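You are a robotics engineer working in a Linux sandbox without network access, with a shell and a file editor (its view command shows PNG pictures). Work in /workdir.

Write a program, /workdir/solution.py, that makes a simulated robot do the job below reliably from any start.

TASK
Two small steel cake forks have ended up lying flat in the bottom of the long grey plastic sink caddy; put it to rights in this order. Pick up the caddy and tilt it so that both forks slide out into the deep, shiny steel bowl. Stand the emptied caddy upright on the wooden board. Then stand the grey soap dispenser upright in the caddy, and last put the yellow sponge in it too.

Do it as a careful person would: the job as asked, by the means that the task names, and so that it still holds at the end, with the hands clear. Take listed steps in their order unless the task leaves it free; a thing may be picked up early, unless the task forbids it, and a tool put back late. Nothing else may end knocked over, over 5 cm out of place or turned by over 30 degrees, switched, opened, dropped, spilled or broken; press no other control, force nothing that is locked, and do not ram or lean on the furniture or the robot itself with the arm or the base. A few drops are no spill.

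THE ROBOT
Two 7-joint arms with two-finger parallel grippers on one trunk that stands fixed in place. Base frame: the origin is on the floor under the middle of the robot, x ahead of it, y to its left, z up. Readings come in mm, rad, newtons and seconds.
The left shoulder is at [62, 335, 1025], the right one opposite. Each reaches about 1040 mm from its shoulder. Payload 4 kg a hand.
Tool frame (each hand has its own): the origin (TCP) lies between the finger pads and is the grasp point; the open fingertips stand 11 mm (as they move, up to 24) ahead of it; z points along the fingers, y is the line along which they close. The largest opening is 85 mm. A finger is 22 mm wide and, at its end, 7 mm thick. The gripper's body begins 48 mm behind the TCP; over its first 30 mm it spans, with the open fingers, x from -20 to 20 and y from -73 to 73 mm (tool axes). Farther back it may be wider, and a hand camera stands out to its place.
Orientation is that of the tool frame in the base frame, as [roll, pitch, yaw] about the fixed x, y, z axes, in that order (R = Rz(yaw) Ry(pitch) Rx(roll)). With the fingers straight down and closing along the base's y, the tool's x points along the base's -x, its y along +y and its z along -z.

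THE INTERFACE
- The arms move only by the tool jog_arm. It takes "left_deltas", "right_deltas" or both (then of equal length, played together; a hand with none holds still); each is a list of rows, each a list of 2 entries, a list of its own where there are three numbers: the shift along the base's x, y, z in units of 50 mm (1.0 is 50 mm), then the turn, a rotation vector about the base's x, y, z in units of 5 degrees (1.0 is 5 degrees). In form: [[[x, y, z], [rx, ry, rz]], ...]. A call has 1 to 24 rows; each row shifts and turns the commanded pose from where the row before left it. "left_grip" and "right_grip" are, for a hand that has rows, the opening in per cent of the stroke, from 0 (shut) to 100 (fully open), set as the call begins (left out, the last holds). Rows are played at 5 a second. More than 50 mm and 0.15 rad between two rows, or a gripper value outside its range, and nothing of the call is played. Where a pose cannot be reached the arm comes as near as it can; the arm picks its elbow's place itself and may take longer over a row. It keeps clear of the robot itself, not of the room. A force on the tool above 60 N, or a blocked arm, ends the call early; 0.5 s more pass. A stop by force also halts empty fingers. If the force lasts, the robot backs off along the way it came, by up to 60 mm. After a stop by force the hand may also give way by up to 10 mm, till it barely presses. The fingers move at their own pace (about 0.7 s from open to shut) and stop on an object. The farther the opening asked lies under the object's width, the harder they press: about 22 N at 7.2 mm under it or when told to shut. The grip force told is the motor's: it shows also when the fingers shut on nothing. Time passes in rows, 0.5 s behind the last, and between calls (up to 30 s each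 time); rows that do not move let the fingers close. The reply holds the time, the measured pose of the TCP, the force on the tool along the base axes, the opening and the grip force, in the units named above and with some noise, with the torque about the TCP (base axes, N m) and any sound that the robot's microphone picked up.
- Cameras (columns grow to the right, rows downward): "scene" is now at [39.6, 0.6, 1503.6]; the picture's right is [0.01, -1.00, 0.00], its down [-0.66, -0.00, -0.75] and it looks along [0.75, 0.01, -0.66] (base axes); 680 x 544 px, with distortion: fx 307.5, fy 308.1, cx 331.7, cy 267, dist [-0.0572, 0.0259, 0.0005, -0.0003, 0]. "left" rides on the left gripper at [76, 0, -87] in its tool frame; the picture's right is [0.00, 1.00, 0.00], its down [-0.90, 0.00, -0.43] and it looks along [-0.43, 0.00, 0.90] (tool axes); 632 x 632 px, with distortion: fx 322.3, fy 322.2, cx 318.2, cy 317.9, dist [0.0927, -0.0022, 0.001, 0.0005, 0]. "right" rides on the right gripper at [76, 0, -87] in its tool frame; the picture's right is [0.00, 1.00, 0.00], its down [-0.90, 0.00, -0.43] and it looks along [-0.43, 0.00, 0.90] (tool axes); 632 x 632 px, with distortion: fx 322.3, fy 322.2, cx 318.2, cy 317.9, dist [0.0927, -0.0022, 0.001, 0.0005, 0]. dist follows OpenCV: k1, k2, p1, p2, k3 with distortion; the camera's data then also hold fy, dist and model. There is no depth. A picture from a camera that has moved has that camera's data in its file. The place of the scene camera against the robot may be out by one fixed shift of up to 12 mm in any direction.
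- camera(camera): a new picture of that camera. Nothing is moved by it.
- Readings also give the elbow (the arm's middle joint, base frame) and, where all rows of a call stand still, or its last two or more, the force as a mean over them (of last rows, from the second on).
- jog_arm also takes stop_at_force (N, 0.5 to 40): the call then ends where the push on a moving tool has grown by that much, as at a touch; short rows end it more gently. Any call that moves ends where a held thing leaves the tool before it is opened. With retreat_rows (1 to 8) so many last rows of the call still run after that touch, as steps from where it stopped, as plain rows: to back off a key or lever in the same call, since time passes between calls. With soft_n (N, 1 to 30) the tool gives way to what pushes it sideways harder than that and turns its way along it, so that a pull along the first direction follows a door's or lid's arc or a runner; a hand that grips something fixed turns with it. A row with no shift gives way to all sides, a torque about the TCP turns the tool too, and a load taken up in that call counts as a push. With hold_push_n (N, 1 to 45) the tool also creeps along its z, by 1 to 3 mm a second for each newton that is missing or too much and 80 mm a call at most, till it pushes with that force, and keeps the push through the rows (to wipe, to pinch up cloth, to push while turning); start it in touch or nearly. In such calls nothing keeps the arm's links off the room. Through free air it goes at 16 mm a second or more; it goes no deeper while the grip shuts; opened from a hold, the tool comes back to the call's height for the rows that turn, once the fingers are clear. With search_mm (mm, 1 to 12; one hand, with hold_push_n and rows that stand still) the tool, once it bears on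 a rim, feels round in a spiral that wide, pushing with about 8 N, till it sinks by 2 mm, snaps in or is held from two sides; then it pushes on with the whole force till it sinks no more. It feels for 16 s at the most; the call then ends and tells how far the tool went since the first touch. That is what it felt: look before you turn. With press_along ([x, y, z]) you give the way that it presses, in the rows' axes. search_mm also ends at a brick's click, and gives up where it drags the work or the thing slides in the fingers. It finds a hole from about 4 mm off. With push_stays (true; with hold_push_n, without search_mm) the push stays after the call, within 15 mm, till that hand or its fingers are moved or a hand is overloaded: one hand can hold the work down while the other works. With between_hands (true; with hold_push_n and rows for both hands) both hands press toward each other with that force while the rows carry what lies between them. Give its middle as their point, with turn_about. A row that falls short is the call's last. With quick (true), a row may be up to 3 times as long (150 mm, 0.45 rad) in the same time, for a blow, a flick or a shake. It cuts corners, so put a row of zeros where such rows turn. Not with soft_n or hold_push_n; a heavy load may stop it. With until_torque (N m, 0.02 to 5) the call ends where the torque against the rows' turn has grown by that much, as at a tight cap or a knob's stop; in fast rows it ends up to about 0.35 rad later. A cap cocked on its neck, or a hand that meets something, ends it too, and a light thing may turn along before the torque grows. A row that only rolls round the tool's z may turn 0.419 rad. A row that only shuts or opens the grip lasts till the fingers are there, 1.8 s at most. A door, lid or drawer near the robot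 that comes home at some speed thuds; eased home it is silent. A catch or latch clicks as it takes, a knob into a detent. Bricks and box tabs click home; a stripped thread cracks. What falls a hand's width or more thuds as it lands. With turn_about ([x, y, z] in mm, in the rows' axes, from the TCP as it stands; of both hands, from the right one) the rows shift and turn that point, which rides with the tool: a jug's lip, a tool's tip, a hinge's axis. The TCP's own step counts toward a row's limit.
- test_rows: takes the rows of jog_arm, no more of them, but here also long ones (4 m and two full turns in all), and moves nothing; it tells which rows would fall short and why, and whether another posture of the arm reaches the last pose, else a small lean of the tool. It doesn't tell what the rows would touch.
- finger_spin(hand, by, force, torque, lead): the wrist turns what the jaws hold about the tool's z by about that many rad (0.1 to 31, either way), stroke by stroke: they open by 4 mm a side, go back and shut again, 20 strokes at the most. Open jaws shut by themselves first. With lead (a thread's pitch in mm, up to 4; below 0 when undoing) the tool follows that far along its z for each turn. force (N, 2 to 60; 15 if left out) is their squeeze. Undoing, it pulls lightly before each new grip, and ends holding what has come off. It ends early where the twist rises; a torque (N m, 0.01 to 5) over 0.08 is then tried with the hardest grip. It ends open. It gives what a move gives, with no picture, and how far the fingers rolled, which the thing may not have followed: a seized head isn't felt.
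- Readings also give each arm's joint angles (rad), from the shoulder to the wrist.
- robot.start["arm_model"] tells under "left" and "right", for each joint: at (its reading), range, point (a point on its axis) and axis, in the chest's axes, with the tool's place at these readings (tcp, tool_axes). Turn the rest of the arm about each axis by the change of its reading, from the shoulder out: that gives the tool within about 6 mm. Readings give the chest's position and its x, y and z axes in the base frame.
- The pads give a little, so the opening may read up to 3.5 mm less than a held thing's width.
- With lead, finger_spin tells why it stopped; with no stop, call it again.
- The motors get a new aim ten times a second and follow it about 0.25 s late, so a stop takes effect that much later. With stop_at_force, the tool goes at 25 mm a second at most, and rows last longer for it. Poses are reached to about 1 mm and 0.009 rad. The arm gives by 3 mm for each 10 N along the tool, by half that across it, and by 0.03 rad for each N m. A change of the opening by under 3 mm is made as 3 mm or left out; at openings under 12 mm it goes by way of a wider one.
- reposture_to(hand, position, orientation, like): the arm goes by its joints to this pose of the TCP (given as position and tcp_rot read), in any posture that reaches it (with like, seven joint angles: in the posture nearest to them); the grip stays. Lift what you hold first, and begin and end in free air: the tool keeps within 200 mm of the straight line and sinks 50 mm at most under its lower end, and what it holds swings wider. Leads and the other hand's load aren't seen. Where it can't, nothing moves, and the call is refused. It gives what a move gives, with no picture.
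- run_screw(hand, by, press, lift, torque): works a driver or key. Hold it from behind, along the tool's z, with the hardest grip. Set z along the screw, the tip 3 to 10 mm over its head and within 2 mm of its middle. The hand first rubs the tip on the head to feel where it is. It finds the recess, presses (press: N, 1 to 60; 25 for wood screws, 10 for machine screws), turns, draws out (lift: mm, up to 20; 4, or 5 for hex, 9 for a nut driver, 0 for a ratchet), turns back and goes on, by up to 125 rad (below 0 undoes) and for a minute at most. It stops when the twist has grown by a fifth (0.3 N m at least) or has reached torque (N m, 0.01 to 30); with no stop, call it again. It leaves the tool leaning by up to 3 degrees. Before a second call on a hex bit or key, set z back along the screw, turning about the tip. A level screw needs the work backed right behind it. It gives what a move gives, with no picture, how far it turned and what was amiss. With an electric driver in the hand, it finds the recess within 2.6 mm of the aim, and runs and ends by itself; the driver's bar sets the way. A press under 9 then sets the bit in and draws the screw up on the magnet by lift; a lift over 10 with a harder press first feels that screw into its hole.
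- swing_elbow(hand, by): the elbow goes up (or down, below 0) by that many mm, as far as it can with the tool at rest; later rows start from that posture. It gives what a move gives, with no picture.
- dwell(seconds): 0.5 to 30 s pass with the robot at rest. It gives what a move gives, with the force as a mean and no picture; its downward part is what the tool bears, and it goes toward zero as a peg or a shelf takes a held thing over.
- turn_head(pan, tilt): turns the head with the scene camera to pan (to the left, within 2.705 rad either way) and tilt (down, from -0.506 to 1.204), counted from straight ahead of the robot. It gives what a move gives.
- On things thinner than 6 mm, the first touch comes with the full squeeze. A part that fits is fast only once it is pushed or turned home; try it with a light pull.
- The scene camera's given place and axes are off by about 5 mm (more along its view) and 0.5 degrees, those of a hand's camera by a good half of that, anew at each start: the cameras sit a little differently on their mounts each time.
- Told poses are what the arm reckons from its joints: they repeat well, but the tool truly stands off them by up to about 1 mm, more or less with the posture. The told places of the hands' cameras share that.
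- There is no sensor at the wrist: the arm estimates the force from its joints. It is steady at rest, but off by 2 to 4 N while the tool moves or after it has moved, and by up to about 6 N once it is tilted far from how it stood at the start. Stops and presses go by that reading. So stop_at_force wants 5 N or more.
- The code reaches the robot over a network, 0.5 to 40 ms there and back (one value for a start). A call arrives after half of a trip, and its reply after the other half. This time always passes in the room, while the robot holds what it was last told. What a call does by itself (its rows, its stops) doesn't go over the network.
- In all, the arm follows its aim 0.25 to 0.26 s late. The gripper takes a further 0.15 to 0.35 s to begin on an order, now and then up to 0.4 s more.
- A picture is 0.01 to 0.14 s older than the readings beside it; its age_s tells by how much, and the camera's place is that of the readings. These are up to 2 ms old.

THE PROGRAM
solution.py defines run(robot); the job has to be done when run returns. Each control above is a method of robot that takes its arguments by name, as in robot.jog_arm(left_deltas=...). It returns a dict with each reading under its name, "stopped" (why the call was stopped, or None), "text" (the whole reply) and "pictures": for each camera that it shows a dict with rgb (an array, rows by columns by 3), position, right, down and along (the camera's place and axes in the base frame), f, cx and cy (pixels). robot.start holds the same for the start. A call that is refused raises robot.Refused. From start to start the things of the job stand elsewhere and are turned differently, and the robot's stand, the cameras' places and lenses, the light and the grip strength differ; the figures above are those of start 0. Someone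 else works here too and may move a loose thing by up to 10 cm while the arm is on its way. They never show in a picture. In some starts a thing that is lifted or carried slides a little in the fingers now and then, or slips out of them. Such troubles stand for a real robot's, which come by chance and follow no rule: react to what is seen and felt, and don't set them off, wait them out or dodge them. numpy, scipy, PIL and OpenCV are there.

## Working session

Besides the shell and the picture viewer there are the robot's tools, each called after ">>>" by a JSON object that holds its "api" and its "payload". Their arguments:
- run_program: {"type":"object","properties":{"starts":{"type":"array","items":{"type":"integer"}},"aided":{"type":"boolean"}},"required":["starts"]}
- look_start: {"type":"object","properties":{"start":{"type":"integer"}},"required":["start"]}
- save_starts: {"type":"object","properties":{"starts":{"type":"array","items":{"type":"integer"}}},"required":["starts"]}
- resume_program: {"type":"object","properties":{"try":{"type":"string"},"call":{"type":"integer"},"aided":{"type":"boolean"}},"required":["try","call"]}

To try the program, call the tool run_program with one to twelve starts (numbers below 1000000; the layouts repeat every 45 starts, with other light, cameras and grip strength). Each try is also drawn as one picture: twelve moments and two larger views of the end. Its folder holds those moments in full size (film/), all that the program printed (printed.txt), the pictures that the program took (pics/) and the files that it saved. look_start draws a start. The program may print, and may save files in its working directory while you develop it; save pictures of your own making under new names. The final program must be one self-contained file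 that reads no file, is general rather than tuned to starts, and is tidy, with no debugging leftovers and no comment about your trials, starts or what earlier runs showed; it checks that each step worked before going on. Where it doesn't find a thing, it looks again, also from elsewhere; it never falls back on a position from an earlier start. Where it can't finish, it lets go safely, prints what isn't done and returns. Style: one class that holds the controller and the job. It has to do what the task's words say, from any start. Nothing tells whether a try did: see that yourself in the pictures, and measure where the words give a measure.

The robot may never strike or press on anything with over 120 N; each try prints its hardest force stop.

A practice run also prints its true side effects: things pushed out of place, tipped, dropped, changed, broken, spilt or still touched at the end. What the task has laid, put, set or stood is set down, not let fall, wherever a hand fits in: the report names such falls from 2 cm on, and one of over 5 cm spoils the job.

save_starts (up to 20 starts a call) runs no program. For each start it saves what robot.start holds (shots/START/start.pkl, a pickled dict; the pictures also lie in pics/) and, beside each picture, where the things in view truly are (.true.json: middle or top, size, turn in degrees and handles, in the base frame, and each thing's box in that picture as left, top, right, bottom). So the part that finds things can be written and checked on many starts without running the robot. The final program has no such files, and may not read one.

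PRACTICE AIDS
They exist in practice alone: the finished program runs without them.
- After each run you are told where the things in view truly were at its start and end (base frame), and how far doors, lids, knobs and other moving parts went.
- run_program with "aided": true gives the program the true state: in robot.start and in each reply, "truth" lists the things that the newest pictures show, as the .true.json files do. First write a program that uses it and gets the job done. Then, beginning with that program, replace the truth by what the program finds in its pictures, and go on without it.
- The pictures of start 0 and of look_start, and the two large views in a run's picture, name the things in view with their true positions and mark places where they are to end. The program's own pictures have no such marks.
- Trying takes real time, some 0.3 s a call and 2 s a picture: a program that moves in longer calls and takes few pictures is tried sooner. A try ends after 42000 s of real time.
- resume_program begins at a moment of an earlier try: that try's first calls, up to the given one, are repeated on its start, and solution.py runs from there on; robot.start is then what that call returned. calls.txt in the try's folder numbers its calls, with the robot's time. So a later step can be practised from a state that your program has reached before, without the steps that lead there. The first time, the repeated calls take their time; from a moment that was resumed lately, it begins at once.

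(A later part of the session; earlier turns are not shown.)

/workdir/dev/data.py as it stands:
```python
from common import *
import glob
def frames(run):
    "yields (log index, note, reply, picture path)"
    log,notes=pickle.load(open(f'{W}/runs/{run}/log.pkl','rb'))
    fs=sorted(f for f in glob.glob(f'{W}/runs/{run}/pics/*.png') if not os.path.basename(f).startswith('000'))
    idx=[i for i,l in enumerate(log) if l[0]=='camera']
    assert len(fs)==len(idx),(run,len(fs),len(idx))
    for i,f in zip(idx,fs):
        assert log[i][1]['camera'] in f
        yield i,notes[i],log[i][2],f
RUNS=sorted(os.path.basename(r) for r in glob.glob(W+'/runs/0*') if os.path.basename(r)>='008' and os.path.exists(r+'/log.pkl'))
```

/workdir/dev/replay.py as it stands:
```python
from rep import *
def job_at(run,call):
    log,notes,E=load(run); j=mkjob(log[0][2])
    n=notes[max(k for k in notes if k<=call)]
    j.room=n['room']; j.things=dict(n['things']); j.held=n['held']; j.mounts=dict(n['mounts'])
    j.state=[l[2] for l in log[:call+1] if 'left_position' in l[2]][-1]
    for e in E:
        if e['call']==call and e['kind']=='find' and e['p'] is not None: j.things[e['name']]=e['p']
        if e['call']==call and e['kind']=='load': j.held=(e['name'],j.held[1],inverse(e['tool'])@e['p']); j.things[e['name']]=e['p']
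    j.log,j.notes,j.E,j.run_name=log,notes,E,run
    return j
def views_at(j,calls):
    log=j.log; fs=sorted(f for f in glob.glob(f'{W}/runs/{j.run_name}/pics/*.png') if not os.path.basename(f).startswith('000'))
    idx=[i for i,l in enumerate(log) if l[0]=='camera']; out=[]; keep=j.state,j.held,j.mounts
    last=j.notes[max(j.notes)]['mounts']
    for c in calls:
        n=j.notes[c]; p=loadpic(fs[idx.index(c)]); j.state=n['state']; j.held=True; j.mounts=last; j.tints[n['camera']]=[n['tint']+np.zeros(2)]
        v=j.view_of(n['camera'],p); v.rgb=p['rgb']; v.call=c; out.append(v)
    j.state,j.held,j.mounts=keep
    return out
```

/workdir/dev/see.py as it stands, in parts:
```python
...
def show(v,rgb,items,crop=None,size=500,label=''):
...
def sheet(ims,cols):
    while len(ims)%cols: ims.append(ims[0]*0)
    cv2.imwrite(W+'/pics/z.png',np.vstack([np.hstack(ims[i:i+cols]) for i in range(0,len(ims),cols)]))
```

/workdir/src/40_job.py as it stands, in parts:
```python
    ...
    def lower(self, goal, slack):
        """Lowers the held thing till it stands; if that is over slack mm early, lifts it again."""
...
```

>>> {"api": "run_program", "payload": {"starts": [59,60,61,62,63,64,65,66,67,68,69], "aided": true}}

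```text
start 59: the program ran to its end; ended at 521 s after 317 calls; force stops 0; side effects: cutlery cup was pushed out of place; picture: runs/013_start59/film.png
truly, at the start (base frame, mm): sink caddy middle [531.0, -639.0, 927.0], turned -116.0 degrees; small steel mixing bowl middle [532.0, -378.0, 956.0], turned -161.0 degrees; cake fork middle [544.0, -645.0, 907.0], turned -116.0 degrees; sandwich board middle [260.0, -635.0, 906.0], turned -166.0 degrees; washing-up liquid dispenser middle [890.0, -348.0, 962.0], turned -151.0 degrees; dish sponge middle [400.0, -720.0, 915.0]; hob spark button middle [505.0, 375.0, 964.0], slid to -0.0 (shut 0.0, open 3.0); front left hob knob middle [585.0, 375.0, 970.0], turned to 0.0 degrees (shut 0.0, open 160.0); blue dish cloth middle [524.0, 217.0, 916.0], its own corners [[437.0, 247.0, 901.0], [485.0, 147.0, 902.0], [604.0, 129.0, 901.0], [564.0, 329.0, 924.0]], 51% lying open; steel soup pot lid middle [605.0, 555.0, 1089.0], turned -90.0 degrees; back left hob knob middle [670.0, 375.0, 970.0], turned to 0.0 degrees (shut 0.0, open 160.0); steel soup pot middle [605.0, 555.0, 1027.0], turned -90.0 degrees; hob drawer middle [626.0, 379.0, 764.0], slid to 0.0 (shut 0.0, open 379.0)
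truly, at the end (base frame, mm): sink caddy middle [265.0, -633.0, 939.0], turned -166.0 degrees; small steel mixing bowl middle [532.0, -378.0, 956.0], turned -162.0 degrees; cake fork middle [541.0, -390.0, 952.0], turned -84.0 degrees; cake fork middle [528.0, -395.0, 956.0], turned -69.0 degrees; sandwich board middle [260.0, -635.0, 906.0], turned -166.0 degrees; washing-up liquid dispenser middle [212.0, -645.0, 980.0], turned 132.0 degrees; sink caddy top [265.0, -633.0, 918.0], turned -166.0 degrees; dish sponge middle [294.0, -620.0, 933.0]; hob spark button middle [505.0, 375.0, 964.0], slid to -0.0 (shut 0.0, open 3.0); soap pump middle [223.0, -634.0, 1072.0], slid to -0.0 (shut 0.0, open 14.0); front left hob knob middle [585.0, 375.0, 970.0], turned to 0.0 degrees (shut 0.0, open 160.0); steel soup pot lid middle [605.0, 555.0, 1089.0], turned -90.0 degrees; steel soup pot middle [605.0, 555.0, 1027.0], turned -90.0 degrees; blue dish cloth middle [524.0, 217.0, 916.0], its own corners [[437.0, 247.0, 901.0], [485.0, 147.0, 902.0], [604.0, 129.0, 901.0], [564.0, 329.0, 924.0]], 51% lying open; back left hob knob middle [670.0, 375.0, 970.0], turned to 0.0 degrees (shut 0.0, open 160.0)
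truly, parts that move: hob spark button slides from 0 (shut) to 3 (open) mm: -0 at the start, -0 to -0 on the way, -0 at the end; front left hob knob turns from 0 (shut) to 160 (open) degrees: 0 at the start, 0 to 0 on the way, 0 at the end; back left hob knob turns from 0 (shut) to 160 (open) degrees: 0 at the start, 0 to 0 on the way, 0 at the end; hob drawer slides from 0 (shut) to 379 (open) mm: 0 at the start, 0 to 0 on the way, 0 at the end; soap pump slides from 0 (shut) to 14 (open) mm: -0 at the start, -0 to -0 on the way, -0 at the end; tap spout turns from -35 (shut) to 50 (open) degrees: 0 at the start, 0 to 0 on the way, 0 at the end; kitchen tap lever turns from 0 (shut) to 48 (open) degrees: -0 at the start, -0 to -0 on the way, -0 at the end; glass wall cupboard door turns from 0 (shut) to 92 (open) degrees: 0 at the start, 0 to 0 on the way, 0 at the end
STOPPED 92 jog_arm stopped in row 4 (right hand): the held thing left the tool; the comma
Trying again: the dispenser slipped out.
Trying again: the dispenser is no longer there.
Trying again: the dispenser has moved.
Trying again: the dispenser is no longer there.
Trying again: the dispenser is no longer there.
Trying again: cannot set the dispenser down.

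start 60: the program ran to its end; ended at 284 s after 157 calls; force stops 0; side effects: none; picture: runs/013_start60/film.png
truly, at the start (base frame, mm): sink caddy middle [861.0, -50.0, 927.0], turned -58.0 degrees; small steel mixing bowl middle [733.0, 123.0, 956.0], turned -45.0 degrees; cake fork middle [873.0, -43.0, 907.0], turned -58.0 degrees; sandwich board middle [614.0, -236.0, 906.0], turned 135.0 degrees; washing-up liquid dispenser middle [824.0, 441.0, 963.0], turned 29.0 degrees; sink caddy top [861.0, -50.0, 906.0], turned -58.0 degrees; dish sponge middle [827.0, -191.0, 915.0]
truly, at the end (base frame, mm): sink caddy middle [610.0, -237.0, 939.0], turned -61.0 degrees; small steel mixing bowl middle [733.0, 123.0, 956.0], turned -45.0 degrees; cake fork middle [741.0, 112.0, 954.0], turned 126.0 degrees; cake fork middle [740.0, 104.0, 954.0], turned 81.0 degrees; sandwich board middle [614.0, -236.0, 906.0], turned 135.0 degrees; washing-up liquid dispenser middle [583.0, -187.0, 980.0], turned -60.0 degrees; sink caddy top [610.0, -237.0, 918.0], turned -61.0 degrees; dish sponge middle [624.0, -264.0, 933.0]; soap pump middle [569.0, -195.0, 1072.0], slid to -0.0 (shut 0.0, open 14.0); blue dish cloth middle [252.0, 559.0, 916.0], its own corners [[170.0, 519.0, 901.0], [274.0, 482.0, 902.0], [372.0, 554.0, 901.0], [201.0, 667.0, 924.0]], 51% lying open; water glass middle [580.0, -453.0, 963.0], turned -20.0 degrees; black patterned coffee cup middle [377.0, -641.0, 931.0], turned -26.0 degrees; tap spout middle [675.0, 533.0, 1117.0], turned to 0.0 degrees (shut -35.0, open 50.0); glass water jug middle [572.0, -580.0, 1008.0], turned -155.0 degrees; black patterned coffee saucer middle [370.0, -638.0, 908.0], turned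 -45.0 degrees
truly, parts that move: tap spout turns from -35 (shut) to 50 (open) degrees: 0 at the start, 0 to 0 on the way, 0 at the end; soap pump slides from 0 (shut) to 14 (open) mm: -0 at the start, -0 to -0 on the way, -0 at the end; kitchen tap lever turns from 0 (shut) to 48 (open) degrees: -0 at the start, -0 to -0 on the way, -0 at the end; corner drawer slides from 0 (shut) to 379 (open) mm: 0 at the start, 0 to 0 on the way, 0 at the end

start 61: the program ran to its end; ended at 244 s after 147 calls; force stops 0; side effects: none; picture: runs/013_start61/film.png
truly, at the start (base frame, mm): sink caddy middle [470.0, -590.0, 927.0], turned 32.0 degrees; small steel mixing bowl middle [570.0, -364.0, 956.0], turned 96.0 degrees; cake fork middle [477.0, -602.0, 907.0], turned 32.0 degrees; sandwich board middle [234.0, -617.0, 906.0], turned -111.0 degrees; washing-up liquid dispenser middle [910.0, -361.0, 962.0], turned -123.0 degrees; sink caddy top [470.0, -590.0, 906.0], turned 32.0 degrees; dish sponge middle [400.0, -720.0, 915.0]; hob spark button middle [505.0, 375.0, 964.0], slid to -0.0 (shut 0.0, open 3.0); front left hob knob middle [585.0, 375.0, 970.0], turned to 0.0 degrees (shut 0.0, open 160.0); blue dish cloth middle [524.0, 217.0, 916.0], its own corners [[437.0, 247.0, 901.0], [485.0, 147.0, 902.0], [604.0, 129.0, 901.0], [564.0, 329.0, 924.0]], 51% lying open; steel soup pot lid middle [605.0, 555.0, 1089.0], turned -90.0 degrees; back left hob knob middle [670.0, 375.0, 970.0], turned to 0.0 degrees (shut 0.0, open 160.0); steel soup pot middle [605.0, 555.0, 1027.0], turned -90.0 degrees; hob drawer middle [626.0, 379.0, 764.0], slid to 0.0 (shut 0.0, open 379.0)
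truly, at the end (base frame, mm): sink caddy middle [230.0, -624.0, 939.0], turned -110.0 degrees; small steel mixing bowl middle [570.0, -364.0, 956.0], turned 96.0 degrees; cake fork middle [544.0, -404.0, 966.0], turned -161.0 degrees; cake fork middle [527.0, -385.0, 966.0], turned -174.0 degrees; sandwich board middle [234.0, -617.0, 906.0], turned -111.0 degrees; washing-up liquid dispenser middle [251.0, -570.0, 980.0], turned 129.0 degrees; sink caddy top [230.0, -624.0, 918.0], turned -110.0 degrees; dish sponge middle [216.0, -659.0, 933.0]; soap pump middle [263.0, -561.0, 1072.0], slid to -0.0 (shut 0.0, open 14.0); hob spark button middle [505.0, 375.0, 964.0], slid to -0.0 (shut 0.0, open 3.0); front left hob knob middle [585.0, 375.0, 970.0], turned to 0.0 degrees (shut 0.0, open 160.0); steel soup pot lid middle [605.0, 555.0, 1089.0], turned -90.0 degrees; steel soup pot middle [605.0, 555.0, 1027.0], turned -90.0 degrees; blue dish cloth middle [524.0, 217.0, 916.0], its own corners [[437.0, 247.0, 901.0], [485.0, 147.0, 902.0], [604.0, 129.0, 901.0], [564.0, 329.0, 924.0]], 51% lying open; back left hob knob middle [670.0, 375.0, 970.0], turned to 0.0 degrees (shut 0.0, open 160.0)
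truly, parts that move: hob spark button slides from 0 (shut) to 3 (open) mm: -0 at the start, -0 to -0 on the way, -0 at the end; front left hob knob turns from 0 (shut) to 160 (open) degrees: 0 at the start, 0 to 0 on the way, 0 at the end; back left hob knob turns from 0 (shut) to 160 (open) degrees: 0 at the start, 0 to 0 on the way, 0 at the end; hob drawer slides from 0 (shut) to 379 (open) mm: 0 at the start, 0 to 0 on the way, 0 at the end; tap spout turns from -35 (shut) to 50 (open) degrees: 0 at the start, 0 to 0 on the way, 0 at the end; soap pump slides from 0 (shut) to 14 (open) mm: -0 at the start, -0 to -0 on the way, -0 at the end; kitchen tap lever turns from 0 (shut) to 48 (open) degrees: -0 at the start, -0 to -0 on the way, -0 at the end

start 62: the program ran to its end; ended at 257 s after 152 calls; force stops 0; side effects: none; picture: runs/013_start62/film.png
truly, at the start (base frame, mm): sink caddy middle [543.0, -605.0, 927.0], turned 105.0 degrees; small steel mixing bowl middle [533.0, -377.0, 956.0], turned -157.0 degrees; cake fork middle [529.0, -609.0, 907.0], turned 105.0 degrees; cake fork middle [557.0, -601.0, 907.0], turned 105.0 degrees; sandwich board middle [221.0, -617.0, 906.0], turned 95.0 degrees; washing-up liquid dispenser middle [905.0, -329.0, 963.0], turned 110.0 degrees; sink caddy top [543.0, -605.0, 906.0], turned 105.0 degrees; dish sponge middle [400.0, -720.0, 915.0]; hob spark button middle [505.0, 375.0, 964.0], slid to -0.0 (shut 0.0, open 3.0); front left hob knob middle [585.0, 375.0, 970.0], turned to 0.0 degrees (shut 0.0, open 160.0); blue dish cloth middle [524.0, 217.0, 916.0], its own corners [[437.0, 247.0, 901.0], [485.0, 147.0, 902.0], [604.0, 129.0, 901.0], [564.0, 329.0, 924.0]],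 51% lying open; steel soup pot lid middle [605.0, 555.0, 1089.0], turned -90.0 degrees; back left hob knob middle [670.0, 375.0, 970.0], turned to 0.0 degrees (shut 0.0, open 160.0); steel soup pot middle [605.0, 555.0, 1027.0], turned -90.0 degrees; front right hob knob middle [755.0, 375.0, 970.0], turned to 0.0 degrees (shut 0.0, open 160.0); hob drawer middle [626.0, 379.0, 764.0], slid to 0.0 (shut 0.0, open 379.0)
truly, at the end (base frame, mm): sink caddy middle [221.0, -617.0, 939.0], turned 49.0 degrees; small steel mixing bowl middle [533.0, -377.0, 956.0], turned -157.0 degrees; cake fork middle [520.0, -373.0, 952.0], turned -177.0 degrees; cake fork middle [496.0, -394.0, 964.0], turned 5.0 degrees; sandwich board middle [221.0, -617.0, 906.0], turned 95.0 degrees; washing-up liquid dispenser middle [187.0, -658.0, 980.0], turned -11.0 degrees; sink caddy top [221.0, -617.0, 918.0], turned 49.0 degrees; dish sponge middle [249.0, -586.0, 933.0]; hob spark button middle [505.0, 375.0, 964.0], slid to -0.0 (shut 0.0, open 3.0); front left hob knob middle [585.0, 375.0, 970.0], turned to 0.0 degrees (shut 0.0, open 160.0); steel soup pot lid middle [605.0, 555.0, 1089.0], turned -90.0 degrees; soap pump middle [185.0, -673.0, 1072.0], slid to -0.0 (shut 0.0, open 14.0); steel soup pot middle [605.0, 555.0, 1027.0], turned -90.0 degrees; blue dish cloth middle [524.0, 217.0, 916.0], its own corners [[437.0, 247.0, 901.0], [485.0, 147.0, 902.0], [604.0, 129.0, 901.0], [564.0, 329.0, 924.0]], 51% lying open; back left hob knob middle [670.0, 375.0, 970.0], turned to 0.0 degrees (shut 0.0, open 160.0)
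truly, parts that move: hob spark button slides from 0 (shut) to 3 (open) mm: -0 at the start, -0 to -0 on the way, -0 at the end; front left hob knob turns from 0 (shut) to 160 (open) degrees: 0 at the start, 0 to 0 on the way, 0 at the end; back left hob knob turns from 0 (shut) to 160 (open) degrees: 0 at the start, 0 to 0 on the way, 0 at the end; front right hob knob turns from 0 (shut) to 160 (open) degrees: 0 at the start, 0 to 0 on the way, 0 at the end; hob drawer slides from 0 (shut) to 379 (open) mm: 0 at the start, 0 to 0 on the way, 0 at the end; glass wall cupboard door turns from 0 (shut) to 92 (open) degrees: 0 at the start, 0 to 0 on the way, 0 at the end; tap spout turns from -35 (shut) to 50 (open) degrees: 0 at the start, 0 to 0 on the way, 0 at the end; soap pump slides from 0 (shut) to 14 (open) mm: -0 at the start, -0 to -0 on the way, -0 at the end

start 63: the program ran to its end; ended at 277 s after 160 calls; force stops 0; side effects: none; picture: runs/013_start63/film.png
truly, at the start (base frame, mm): sink caddy middle [859.0, -35.0, 927.0], turned -41.0 degrees; small steel mixing bowl middle [679.0, 126.0, 956.0], turned -136.0 degrees; cake fork middle [869.0, -24.0, 907.0], turned -41.0 degrees; cake fork middle [850.0, -45.0, 907.0], turned -41.0 degrees; sandwich board middle [617.0, -218.0, 906.0], turned -4.0 degrees; washing-up liquid dispenser middle [904.0, 399.0, 962.0], turned -55.0 degrees; sink caddy top [859.0, -35.0, 906.0], turned -41.0 degrees; dish sponge middle [827.0, -191.0, 915.0]
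truly, at the end (base frame, mm): sink caddy middle [625.0, -221.0, 939.0], turned -4.0 degrees; small steel mixing bowl middle [679.0, 126.0, 956.0], turned -136.0 degrees; cake fork middle [668.0, 123.0, 954.0], turned -164.0 degrees; cake fork middle [642.0, 109.0, 964.0], turned 169.0 degrees; sandwich board middle [617.0, -218.0, 906.0], turned -4.0 degrees; washing-up liquid dispenser middle [570.0, -215.0, 980.0], turned -78.0 degrees; sink caddy top [625.0, -221.0, 918.0], turned -4.0 degrees; dish sponge middle [673.0, -222.0, 933.0]; soap pump middle [555.0, -218.0, 1072.0], slid to -0.0 (shut 0.0, open 14.0); blue dish cloth middle [252.0, 559.0, 916.0], its own corners [[170.0, 519.0, 901.0], [274.0, 482.0, 902.0], [372.0, 554.0, 901.0], [201.0, 667.0, 924.0]], 51% lying open; water glass middle [580.0, -453.0, 963.0], turned -20.0 degrees; black patterned coffee cup middle [377.0, -641.0, 931.0], turned -26.0 degrees; tap spout middle [675.0, 533.0, 1117.0], turned to 0.0 degrees (shut -35.0, open 50.0); glass water jug middle [572.0, -580.0, 1008.0], turned -155.0 degrees; black patterned coffee saucer middle [370.0, -638.0, 908.0], turned -45.0 degrees
truly, parts that move: tap spout turns from -35 (shut) to 50 (open) degrees: 0 at the start, 0 to 0 on the way, 0 at the end; kitchen tap lever turns from 0 (shut) to 48 (open) degrees: -0 at the start, -0 to -0 on the way, -0 at the end; soap pump slides from 0 (shut) to 14 (open) mm: -0 at the start, -0 to -0 on the way, -0 at the end; corner drawer slides from 0 (shut) to 379 (open) mm: 0 at the start, 0 to 0 on the way, 0 at the end

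start 64: the program ran to its end; ended at 274 s after 154 calls; force stops 0; side effects: none; picture: runs/013_start64/film.png
truly, at the start (base frame, mm): sink caddy middle [926.0, -19.0, 927.0], turned -43.0 degrees; small steel mixing bowl middle [682.0, 140.0, 956.0], turned -13.0 degrees; cake fork middle [935.0, -9.0, 907.0], turned -43.0 degrees; sandwich board middle [625.0, -253.0, 906.0], turned -60.0 degrees; washing-up liquid dispenser middle [818.0, 531.0, 962.0], turned -115.0 degrees; sink caddy top [926.0, -19.0, 906.0], turned -43.0 degrees; dish sponge middle [827.0, -191.0, 915.0]
truly, at the end (base frame, mm): sink caddy middle [622.0, -255.0, 939.0], turned -60.0 degrees; small steel mixing bowl middle [682.0, 140.0, 956.0], turned -13.0 degrees; cake fork middle [663.0, 133.0, 956.0], turned 165.0 degrees; cake fork middle [651.0, 143.0, 960.0], turned -180.0 degrees; sandwich board middle [625.0, -253.0, 906.0], turned -60.0 degrees; washing-up liquid dispenser middle [593.0, -207.0, 980.0], turned -176.0 degrees; sink caddy top [622.0, -255.0, 918.0], turned -60.0 degrees; dish sponge middle [638.0, -282.0, 933.0]; soap pump middle [592.0, -192.0, 1072.0], slid to -0.0 (shut 0.0, open 14.0); blue dish cloth middle [252.0, 559.0, 916.0], its own corners [[170.0, 519.0, 901.0], [274.0, 482.0, 902.0], [372.0, 554.0, 901.0], [201.0, 667.0, 924.0]], 51% lying open; water glass middle [580.0, -453.0, 963.0], turned -20.0 degrees; black patterned coffee cup middle [377.0, -641.0, 931.0], turned -26.0 degrees; tap spout middle [675.0, 533.0, 1117.0], turned to 0.0 degrees (shut -35.0, open 50.0); glass water jug middle [572.0, -580.0, 1008.0], turned -155.0 degrees; black patterned coffee saucer middle [370.0, -638.0, 908.0], turned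 -45.0 degrees
truly, parts that move: tap spout turns from -35 (shut) to 50 (open) degrees: 0 at the start, 0 to 0 on the way, 0 at the end; kitchen tap lever turns from 0 (shut) to 48 (open) degrees: -0 at the start, -0 to -0 on the way, -0 at the end; soap pump slides from 0 (shut) to 14 (open) mm: -0 at the start, -0 to -0 on the way, -0 at the end; corner drawer slides from 0 (shut) to 379 (open) mm: 0 at the start, 0 to 0 on the way, 0 at the end

start 65: the program ran to its end; ended at 408 s after 238 calls; force stops 0; side effects: none; picture: runs/013_start65/film.png
truly, at the start (base frame, mm): sink caddy middle [837.0, -40.0, 927.0], turned -132.0 degrees; small steel mixing bowl middle [681.0, 125.0, 956.0], turned -57.0 degrees; cake fork middle [847.0, -50.0, 907.0], turned -132.0 degrees; sandwich board middle [637.0, -254.0, 906.0], turned 49.0 degrees; washing-up liquid dispenser middle [812.0, 286.0, 962.0], turned 37.0 degrees; sink caddy top [837.0, -40.0, 906.0], turned -132.0 degrees; dish sponge middle [827.0, -191.0, 915.0]
truly, at the end (base frame, mm): sink caddy middle [640.0, -249.0, 939.0], turned -131.0 degrees; small steel mixing bowl middle [731.0, 51.0, 956.0], turned -54.0 degrees; cake fork middle [726.0, 39.0, 951.0], turned 84.0 degrees; cake fork middle [771.0, 38.0, 964.0], turned -170.0 degrees; sandwich board middle [637.0, -254.0, 906.0], turned 49.0 degrees; washing-up liquid dispenser middle [605.0, -294.0, 980.0], turned 53.0 degrees; sink caddy top [640.0, -249.0, 918.0], turned -131.0 degrees; dish sponge middle [663.0, -228.0, 933.0]; soap pump middle [618.0, -303.0, 1072.0], slid to -0.0 (shut 0.0, open 14.0); blue dish cloth middle [252.0, 559.0, 916.0], its own corners [[170.0, 519.0, 901.0],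 [274.0, 482.0, 902.0], [372.0, 554.0, 901.0], [201.0, 667.0, 924.0]], 51% lying open; water glass middle [580.0, -453.0, 963.0], turned -20.0 degrees; black patterned coffee cup middle [377.0, -641.0, 931.0], turned -26.0 degrees; tap spout middle [675.0, 533.0, 1117.0], turned to 0.0 degrees (shut -35.0, open 50.0); glass water jug middle [572.0, -580.0, 1008.0], turned -155.0 degrees; black patterned coffee saucer middle [370.0, -638.0, 908.0], turned -45.0 degrees
truly, parts that move: tap spout turns from -35 (shut) to 50 (open) degrees: 0 at the start, 0 to 0 on the way, 0 at the end; soap pump slides from 0 (shut) to 14 (open) mm: -0 at the start, -0 to -0 on the way, -0 at the end; kitchen tap lever turns from 0 (shut) to 48 (open) degrees: -0 at the start, -0 to -0 on the way, -0 at the end; corner drawer slides from 0 (shut) to 379 (open) mm: 0 at the start, 0 to 0 on the way, 0 at the end
STOPPED 103 jog_arm stopped in row 6 (left hand): the held thing left the tool; the comman
Trying again: the dispenser slid in the fingers.
STOPPED 142 jog_arm stopped in row 5 (left hand): the held thing left the tool; the comman
Trying again: the dispenser slipped out.

start 66: the program ran to its end; ended at 289 s after 161 calls; force stops 0; side effects: none; picture: runs/013_start66/film.png
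truly, at the start (base frame, mm): sink caddy middle [905.0, -4.0, 927.0], turned 128.0 degrees; small steel mixing bowl middle [656.0, 133.0, 956.0], turned 21.0 degrees; cake fork middle [916.0, 5.0, 907.0], turned 128.0 degrees; sandwich board middle [583.0, -222.0, 906.0], turned -33.0 degrees; washing-up liquid dispenser middle [866.0, 415.0, 963.0], turned -85.0 degrees; sink caddy top [905.0, -4.0, 906.0], turned 128.0 degrees; dish sponge middle [827.0, -191.0, 915.0]
truly, at the end (base frame, mm): sink caddy middle [582.0, -224.0, 939.0], turned 147.0 degrees; small steel mixing bowl middle [656.0, 133.0, 956.0], turned 21.0 degrees; cake fork middle [667.0, 162.0, 961.0], turned -89.0 degrees; cake fork middle [664.0, 144.0, 952.0], turned -134.0 degrees; sandwich board middle [583.0, -222.0, 906.0], turned -33.0 degrees; washing-up liquid dispenser middle [535.0, -193.0, 980.0], turned -123.0 degrees; sink caddy top [582.0, -224.0, 918.0], turned 147.0 degrees; dish sponge middle [609.0, -241.0, 933.0]; soap pump middle [522.0, -185.0, 1072.0], slid to -0.0 (shut 0.0, open 14.0); blue dish cloth middle [252.0, 559.0, 916.0], its own corners [[170.0, 519.0, 901.0], [274.0, 482.0, 902.0], [372.0, 554.0, 901.0], [201.0, 667.0, 924.0]], 51% lying open; water glass middle [580.0, -453.0, 963.0], turned -20.0 degrees; black patterned coffee cup middle [377.0, -641.0, 931.0], turned -26.0 degrees; tap spout middle [675.0, 533.0, 1117.0], turned to 0.0 degrees (shut -35.0, open 50.0); glass water jug middle [572.0, -580.0, 1008.0], turned -155.0 degrees; black patterned coffee saucer middle [370.0, -638.0, 908.0], turned -45.0 degrees
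truly, parts that move: tap spout turns from -35 (shut) to 50 (open) degrees: 0 at the start, 0 to 0 on the way, 0 at the end; soap pump slides from 0 (shut) to 14 (open) mm: -0 at the start, -0 to -0 on the way, -0 at the end; kitchen tap lever turns from 0 (shut) to 48 (open) degrees: -0 at the start, -0 to -0 on the way, -0 at the end; corner drawer slides from 0 (shut) to 379 (open) mm: 0 at the start, 0 to 0 on the way, 0 at the end; glass wall cupboard door turns from 0 (shut) to 92 (open) degrees: 0 at the start, 0 to 0 on the way, 0 at the end
REFUSED reposture_to it found no way there; nothing moved

start 67: the program ran to its end; ended at 240 s after 146 calls; force stops 0; side effects: none; picture: runs/013_start67/film.png
truly, at the start (base frame, mm): sink caddy middle [545.0, -658.0, 927.0], turned 88.0 degrees; small steel mixing bowl middle [448.0, -331.0, 956.0], turned 94.0 degrees; cake fork middle [559.0, -659.0, 907.0], turned 88.0 degrees; sandwich board middle [148.0, -631.0, 906.0], turned 111.0 degrees; washing-up liquid dispenser middle [829.0, -342.0, 962.0], turned 144.0 degrees; sink caddy top [545.0, -658.0, 906.0], turned 88.0 degrees; dish sponge middle [350.0, -720.0, 915.0]; hob spark button middle [455.0, 375.0, 964.0], slid to -0.0 (shut 0.0, open 3.0); front left hob knob middle [535.0, 375.0, 970.0], turned to 0.0 degrees (shut 0.0, open 160.0); blue dish cloth middle [474.0, 217.0, 916.0], its own corners [[387.0, 247.0, 901.0], [435.0, 147.0, 902.0], [554.0, 129.0, 901.0], [514.0, 329.0, 924.0]], 51% lying open; steel soup pot lid middle [555.0, 555.0, 1089.0], turned -90.0 degrees; back left hob knob middle [620.0, 375.0, 970.0], turned to 0.0 degrees (shut 0.0, open 160.0); steel soup pot middle [555.0, 555.0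, 1027.0], turned -90.0 degrees; front right hob knob middle [705.0, 375.0, 970.0], turned to 0.0 degrees (shut 0.0, open 160.0); hob drawer middle [576.0, 379.0, 764.0], slid to 0.0 (shut 0.0, open 379.0)
truly, at the end (base frame, mm): sink caddy middle [152.0, -633.0, 939.0], turned -25.0 degrees; small steel mixing bowl middle [448.0, -331.0, 956.0], turned 94.0 degrees; cake fork middle [455.0, -347.0, 952.0], turned 125.0 degrees; cake fork middle [487.0, -364.0, 967.0], turned 134.0 degrees; sandwich board middle [148.0, -631.0, 906.0], turned 111.0 degrees; washing-up liquid dispenser middle [102.0, -611.0, 980.0], turned -24.0 degrees; sink caddy top [152.0, -633.0, 918.0], turned -25.0 degrees; dish sponge middle [190.0, -648.0, 933.0]; hob spark button middle [455.0, 375.0, 964.0], slid to -0.0 (shut 0.0, open 3.0); steel soup pot lid middle [555.0, 555.0, 1089.0], turned -90.0 degrees; front left hob knob middle [535.0, 375.0, 970.0], turned to 0.0 degrees (shut 0.0, open 160.0); steel soup pot middle [555.0, 555.0, 1027.0], turned -90.0 degrees; soap pump middle [95.0, -625.0, 1072.0], slid to -0.0 (shut 0.0, open 14.0); back left hob knob middle [620.0, 375.0, 970.0], turned to 0.0 degrees (shut 0.0, open 160.0); blue dish cloth middle [474.0, 217.0, 916.0], its own corners [[387.0, 247.0, 901.0], [435.0, 147.0, 902.0], [554.0, 129.0, 901.0], [514.0, 329.0, 924.0]], 51% lying open; front right hob knob middle [705.0, 375.0, 970.0], turned to 0.0 degrees (shut 0.0, open 160.0)
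truly, parts that move: hob spark button slides from 0 (shut) to 3 (open) mm: -0 at the start, -0 to -0 on the way, -0 at the end; front left hob knob turns from 0 (shut) to 160 (open) degrees: 0 at the start, 0 to 0 on the way, 0 at the end; back left hob knob turns from 0 (shut) to 160 (open) degrees: 0 at the start, 0 to 0 on the way, 0 at the end; front right hob knob turns from 0 (shut) to 160 (open) degrees: 0 at the start, 0 to 0 on the way, 0 at the end; hob drawer slides from 0 (shut) to 379 (open) mm: 0 at the start, 0 to 0 on the way, 0 at the end; soap pump slides from 0 (shut) to 14 (open) mm: -0 at the start, -0 to -0 on the way, -0 at the end; tap spout turns from -35 (shut) to 50 (open) degrees: 0 at the start, 0 to 0 on the way, 0 at the end; kitchen tap lever turns from 0 (shut) to 48 (open) degrees: -0 at the start, -0 to -0 on the way, -0 at the end

start 68: the program ran to its end; ended at 413 s after 195 calls; force stops 0; side effects: soap bottle tipped; soap bottle was dropped, not set down; picture: runs/013_start68/film.png
truly, at the start (base frame, mm): sink caddy middle [841.0, -46.0, 927.0], turned -132.0 degrees; small steel mixing bowl middle [646.0, 135.0, 956.0], turned 151.0 degrees; cake fork middle [851.0, -55.0, 907.0], turned -132.0 degrees; sandwich board middle [603.0, -202.0, 906.0], turned 45.0 degrees; washing-up liquid dispenser middle [848.0, 334.0, 962.0], turned -178.0 degrees; sink caddy top [841.0, -46.0, 906.0], turned -132.0 degrees; dish sponge middle [827.0, -191.0, 915.0]
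truly, at the end (base frame, mm): sink caddy middle [604.0, -200.0, 939.0], turned -135.0 degrees; small steel mixing bowl middle [646.0, 135.0, 956.0], turned 151.0 degrees; cake fork middle [628.0, 104.0, 961.0], turned 38.0 degrees; cake fork middle [626.0, 116.0, 960.0], turned 39.0 degrees; sandwich board middle [603.0, -202.0, 906.0], turned 45.0 degrees; washing-up liquid dispenser middle [674.0, 432.0, 776.0], turned -105.0 degrees; sink caddy top [604.0, -200.0, 918.0], turned -135.0 degrees; dish sponge middle [827.0, -191.0, 915.0]; blue dish cloth middle [252.0, 560.0, 916.0], its own corners [[170.0, 519.0, 901.0], [274.0, 482.0, 902.0], [371.0, 554.0, 901.0], [201.0, 667.0, 924.0]], 51% lying open; water glass middle [580.0, -452.0, 963.0], turned -20.0 degrees; black patterned coffee cup middle [378.0, -641.0, 931.0], turned -26.0 degrees; tap spout middle [674.0, 533.0, 1117.0], turned to 0.0 degrees (shut -35.0, open 50.0); glass water jug middle [573.0, -579.0, 1008.0], turned -155.0 degrees; black patterned coffee saucer middle [370.0, -638.0, 908.0], turned -45.0 degrees
truly, parts that move: tap spout turns from -35 (shut) to 50 (open) degrees: 0 at the start, 0 to 0 on the way, 0 at the end; kitchen tap lever turns from 0 (shut) to 48 (open) degrees: -0 at the start, -0 to -0 on the way, -0 at the end; soap pump slides from 0 (shut) to 14 (open) mm: -0 at the start, -0 to -0 on the way, -0 at the end; corner drawer slides from 0 (shut) to 379 (open) mm: 0 at the start, 0 to 0 on the way, 0 at the end
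STOPPED 98 jog_arm stopped in row 6 (left hand): the held thing left the tool; the comman
Trying again: the dispenser slid in the fingers.
Trying again: no way to reach the dispenser.
Trying again: no way to reach the dispenser.
Trying again: no way to reach the dispenser.
Trying again: no way to reach the dispenser.
Trying again: no way to reach the dispenser.
Trying again: no way to reach the dispenser.
Trying again: no way to reach the dispenser.
Not done: the dispenser is not in its place

start 69: the program ran to its end; ended at 234 s after 141 calls; force stops 0; side effects: cake fork on the floor; picture: runs/013_start69/film.png
truly, at the start (base frame, mm): sink caddy middle [537.0, -591.0, 927.0], turned 131.0 degrees; small steel mixing bowl middle [467.0, -328.0, 956.0], turned 169.0 degrees; cake fork middle [526.0, -600.0, 907.0], turned 131.0 degrees; cake fork middle [548.0, -582.0, 907.0], turned 131.0 degrees; sandwich board middle [200.0, -577.0, 906.0], turned -172.0 degrees; washing-up liquid dispenser middle [916.0, -378.0, 962.0], turned -77.0 degrees; sink caddy top [537.0, -591.0, 906.0], turned 131.0 degrees; dish sponge middle [400.0, -720.0, 915.0]; hob spark button middle [505.0, 375.0, 964.0], slid to -0.0 (shut 0.0, open 3.0); front left hob knob middle [585.0, 375.0, 970.0], turned to 0.0 degrees (shut 0.0, open 160.0); blue dish cloth middle [524.0, 217.0, 916.0], its own corners [[437.0, 247.0, 901.0], [485.0, 147.0, 902.0], [604.0, 129.0, 901.0], [564.0, 329.0, 924.0]], 51% lying open; steel soup pot lid middle [605.0, 555.0, 1089.0], turned -90.0 degrees; back left hob knob middle [670.0, 375.0, 970.0], turned to 0.0 degrees (shut 0.0, open 160.0); steel soup pot middle [605.0, 555.0, 1027.0], turned -90.0 degrees;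 front right hob knob middle [755.0, 375.0, 970.0], turned to 0.0 degrees (shut 0.0, open 160.0); hob drawer middle [626.0, 379.0, 764.0], slid to 0.0 (shut 0.0, open 379.0)
truly, at the end (base frame, mm): sink caddy middle [200.0, -579.0, 939.0], turned 9.0 degrees; small steel mixing bowl middle [467.0, -327.0, 956.0], turned 169.0 degrees; cake fork middle [201.0, -185.0, 9.0], turned 57.0 degrees; cake fork middle [506.0, -346.0, 963.0], turned 126.0 degrees; sandwich board middle [200.0, -577.0, 906.0], turned -172.0 degrees; washing-up liquid dispenser middle [145.0, -587.0, 980.0], turned 159.0 degrees; sink caddy top [200.0, -579.0, 918.0], turned 9.0 degrees; dish sponge middle [241.0, -573.0, 933.0]; soap pump middle [151.0, -573.0, 1072.0], slid to -0.0 (shut 0.0, open 14.0); hob spark button middle [505.0, 375.0, 964.0], slid to -0.0 (shut 0.0, open 3.0); front left hob knob middle [585.0, 375.0, 970.0], turned to 0.0 degrees (shut 0.0, open 160.0); steel soup pot lid middle [605.0, 555.0, 1089.0], turned -90.0 degrees; steel soup pot middle [605.0, 555.0, 1027.0], turned -90.0 degrees; blue dish cloth middle [524.0, 217.0, 916.0], its own corners [[437.0, 247.0, 901.0], [485.0, 147.0, 902.0], [604.0, 129.0, 901.0], [564.0, 329.0, 924.0]], 51% lying open; back left hob knob middle [670.0, 375.0, 970.0], turned to 0.0 degrees (shut 0.0, open 160.0)
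truly, parts that move: hob spark button slides from 0 (shut) to 3 (open) mm: -0 at the start, -0 to -0 on the way, -0 at the end; front left hob knob turns from 0 (shut) to 160 (open) degrees: 0 at the start, 0 to 0 on the way, 0 at the end; back left hob knob turns from 0 (shut) to 160 (open) degrees: 0 at the start, 0 to 0 on the way, 0 at the end; front right hob knob turns from 0 (shut) to 160 (open) degrees: 0 at the start, 0 to 0 on the way, 0 at the end; hob drawer slides from 0 (shut) to 379 (open) mm: 0 at the start, 0 to 0 on the way, 0 at the end; tap spout turns from -35 (shut) to 50 (open) degrees: 0 at the start, 0 to 0 on the way, 0 at the end; soap pump slides from 0 (shut) to 14 (open) mm: -0 at the start, -0 to -0 on the way, -0 at the end; kitchen tap lever turns from 0 (shut) to 48 (open) degrees: -0 at the start, -0 to -0 on the way, -0 at the end
```

```bash
cd /workdir/dev; export OMP_NUM_THREADS=1; rm -rf /tmp/src_013; cp -r ../src /tmp/src_013; python rep.py 013_start69 load,forks,options; cat lg.py; cat see.py
```

```text
== 013_start69 cpu 44
  18 options caddy n=21 15 right [ 59. -41.  43.] 15
  31 load    caddy     v3 w=6 good=[289 307 313] seen=481 tilt=1/5 err=[-2  2  1] before=[-2  2  1] chg=0
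  37 load    caddy     v3 w=6 good=[478 496 498] seen=723 tilt=73/73 err=[-1  2  1] before=[-1  2  1] chg=0
  37 find    bowl      v3 s=0.67 err=[ 2  0 -1] before=[ 3  1 -1] chg=1
  43 load    caddy     v3 w=6 good=[488 492] seen=783 tilt=88/88 err=[-2  2  0] before=[-2  2  0] chg=0
  43 forks   n=2204
  50 load    caddy     v3 w=6 good=[369 430] seen=726 tilt=118/118 err=[-1  2  1] before=[-1  2  1] chg=0
  50 forks   n=49
  57 load    caddy     v3 w=6 good=[317 315 302] seen=459 tilt=0/4 err=[-2  2  0] before=[-2  2  0] chg=0
  72 forks   n=0
  72 options sponge n=24 6 right [ 0.  0. 30.] 12
  72 options sponge n=13 10 right [ 0.  0. 30.] 12
  72 options dispenser n=41 5 right [ 0.  0. 72.] 60
  85 load    dispenser v3 w=55 good=[0] seen=0 tilt=0/0 err=[ 0  0 -1] before=[ 0  0 -1] chg=0
  92 load    dispenser v3 w=55 good=[0] seen=0 tilt=0/0 err=[ 0  0 -1] before=[ 0  0 -1] chg=0
 108 options sponge n=24 7 right [ 0.  0. 30.] 12
 121 load    sponge    v3 w=34 good=[73 78 85] seen=82 tilt=0/None err=[-2  1 -2] before=[-2  1 -2] chg=0
 128 load    sponge    v3 w=34 good=[74 81 80] seen=82 tilt=1/None err=[-2  0 -2] before=[-2  0 -2] chg=0
from common import *
exec(''.join(open(W+'/src/'+f).read() for f in('00_head.py','10_ctl.py','20_plan.py')))
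def load(run):
    log,notes=pickle.load(open(f'{W}/runs/{run}/log.pkl','rb')); return log,notes
def job_of(log):
    class R: pass
    R.start=log[0][2]; return CaddyJob(R)
if __name__=='__main__':
    log,notes=load(sys.argv[1]); j=job_of(log); room=[n['room'] for n in notes.values() if n['room'] is not None][-1]
    for i in range(int(sys.argv[2]),int(sys.argv[3])+1):
        n,k,r=log[i]
        if n=='camera': print(i,'camera',k['camera'],notes.get(i,{}).get('stack')); continue
        h=k.get('hand') or ('left' if 'left_deltas' in k else 'right')
        if h+'_position' not in r: print(i,n,r); continue
        j.state=r; _,P,_=j.forward(h,j.joints(h)[None]); f=lambda p:apply(inverse(room),[p])[0].round().astype(int)
        print(i,n,h[0],len(k.get(h+'_deltas',[])),'tcp',f(r[h+'_position']),'wrist',f(P[0,5]),'elb',f(P[0,3]),'w',r[h+'_grip_width'],r[h+'_grip_force'],'F',r[h+'_force'],(r['stopped'] or '')[:30])
from data import *
import types,time
SRC=lambda *fs:''.join(open(W+'/src/'+f).read() for f in fs)
exec(SRC('00_head.py','05_view.py','10_ctl.py','20_plan.py','30_see.py','40_job.py'))
NAMES={'caddy':'sink caddy','bowl':'small steel mixing bowl','board':'sandwich board','sponge':'dish sponge','dispenser':'washing-up liquid dispenser'}
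def true_room(s):
    sp=truth(s%45)['dish sponge']['centre']
    return (pose(yaw=45) if sp[1]>-500 else pose((sp[0]-450,0,0)))@pose((447,-480,0))
def true_place(name,T):
    for t in T:
        if t['name']==NAMES[name] and 'centre' in t:
            if 'corners' in t:
                c=np.array(t['corners']); d=c[1]-c[0]
                return pose((*t['centre'][:2],t['top_z']-30),np.degrees(np.arctan2(d[1],d[0]))+(0 if np.linalg.norm(d)>np.linalg.norm(c[2]-c[1]) else 90))
            if t['tilt']>20: return None
            return pose((*t['centre'][:2],t['foot_top_z'][0]),t['yaw']-90*(name=='dispenser'))
def mkjob(st):
    class R: start=st
    return CaddyJob(R)
def show(v,rgb,items,crop=None,size=500,label=''):
    im=(255*(rgb[...,::-1]/255.)**.7*(.6+.4*v.layers[...,3:])).astype(np.uint8); M=np.array([[1.,0,0],[0,1,0]])*size/max(im.shape)
    if crop is not None:
        u=project(v,crop[0][None])[0]; k=size/(crop[1]*v.focus[0]/np.linalg.norm(crop[0]-v.frame[:3,3])); k=max(k,size/640); M=np.array([[k,0,size/2-k*u[0]],[0,k,size/2-k*u[1]]])
    im=cv2.warpAffine(im,M,(size,size),flags=cv2.INTER_CUBIC)
    for rows,P,c in items:
        p=outline(v,rows,P[None]).points
        for u in project(v,p)@M[:,:2].T+M[:,2]: cv2.circle(im,tuple((u*8).astype(int).tolist()),10,c,-1,cv2.LINE_AA,3)
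    cv2.putText(im,label,(4,14),0,.45,(0,255,255))
    return im
def sheet(ims,cols):
    while len(ims)%cols: ims.append(ims[0]*0)
    cv2.imwrite(W+'/pics/z.png',np.vstack([np.hstack(ims[i:i+cols]) for i in range(0,len(ims),cols)]))
```

View /workdir/runs/013_start69/film.png

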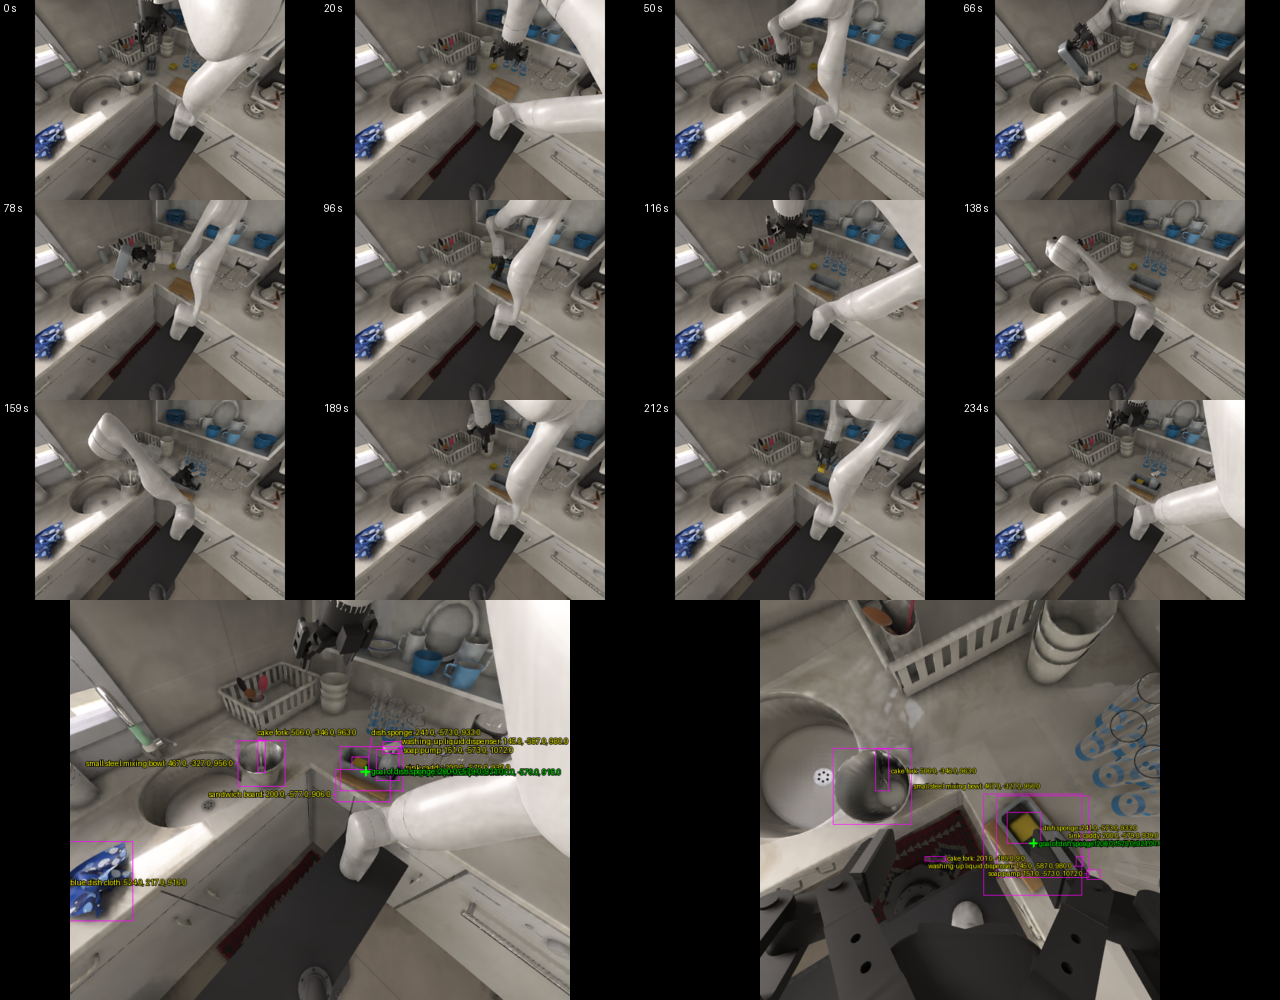

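```bash
cd /workdir/dev; export OMP_NUM_THREADS=1; cat > t_pour.py <<'E'
from replay import *
run=sys.argv[1]; a,b=int(sys.argv[2]),int(sys.argv[3]); j=job_at(run,b); log=j.log
for i in range(a,b+1):
    n,k,r=log[i]
    snd=[l for l in r.get('text','').split('\n') if 'sound' in l.lower() or 'thud' in l or 'hear' in l]
    f=[(np.array(t['centre'])-j.things['bowl'][:3,3]).round().astype(int).tolist()+[t.get('tilt'),t.get('yaw')] for t in r.get('truth',[]) if t['name']=='cake fork']
    print(i,n,k.get('camera',''),r.get('time_s'),snd,f)
cs=[i for i in range(a,b+1) if log[i][0]=='camera' and log[i][1]['camera']!=sys.argv[4]]
V=views_at(j,cs)
sheet([show(v,v.rgb,[],(j.things['bowl'][:3,3]+(0,0,170),420),420,f'{v.call} {v.camera}') for v in V],4)
E
python t_pour.py 013_start69 29 50 left
```

```text
29 camera scene None [] [[61, -269, 39, 5, 131.0], [82, -251, 41, 5, 131.0]]
30 camera left None [] [[61, -269, 39, 5, 131.0], [82, -251, 41, 5, 131.0]]
31 camera right None [] [[61, -269, 39, 5, 131.0], [82, -251, 41, 5, 131.0]]
32 jog_arm  58.9 [] [[61, -269, 38, 5, 131.0], [82, -251, 41, 5, 131.0]]
33 jog_arm  60.4 [] [[60, -268, 139, 5, 131.0], [82, -250, 142, 5, 131.0]]
34 jog_arm  65.6 [] [[57, 56, 196, 73, 55.0], [71, 43, 197, 73, 38.0]]
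35 camera scene None [] [[57, 57, 196, 73, 54.0], [71, 44, 198, 73, 38.0]]
36 camera left None [] [[57, 57, 196, 73, 54.0], [71, 44, 198, 73, 37.0]]
37 camera right None [] [[57, 57, 196, 73, 54.0], [71, 44, 198, 73, 37.0]]
38 jog_arm  69.1 [] [[57, 86, 197, 78, 33.0], [70, 72, 197, 78, 12.0]]
39 jog_arm  70.9 [] [[49, 77, 198, 88, -11.0], [68, 56, 197, 88, -42.0]]
40 dwell  72.1 [] [[49, 78, 198, 88, -10.0], [68, 56, 197, 88, -41.0]]
41 camera scene None [] [[49, 78, 198, 88, -10.0], [68, 56, 197, 88, -41.0]]
42 camera left None [] [[49, 78, 198, 88, -10.0], [68, 56, 197, 88, -41.0]]
43 camera right None [] [[49, 78, 198, 88, -10.0], [68, 56, 197, 88, -41.0]]
44 jog_arm  74.5 [] [[-22, 23, 124, 167, -140.0], [39, -14, 66, 115, 125.0]]
45 jog_arm  76.0 [] [[-28, 19, 122, 168, -143.0], [37, -18, 63, 120, 126.0]]
46 jog_arm  77.8 [] [[-31, 16, 120, 168, -146.0], [37, -18, 63, 120, 126.0]]
47 dwell  79.0 [] [[-31, 16, 120, 168, -146.0], [37, -18, 63, 120, 126.0]]
48 camera scene None [] [[-31, 16, 120, 168, -146.0], [37, -18, 63, 120, 126.0]]
49 camera left None [] [[-31, 16, 120, 168, -146.0], [37, -18, 63, 120, 126.0]]
50 camera right None [] [[-31, 16, 120, 168, -146.0], [37, -18, 63, 120, 126.0]]
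```

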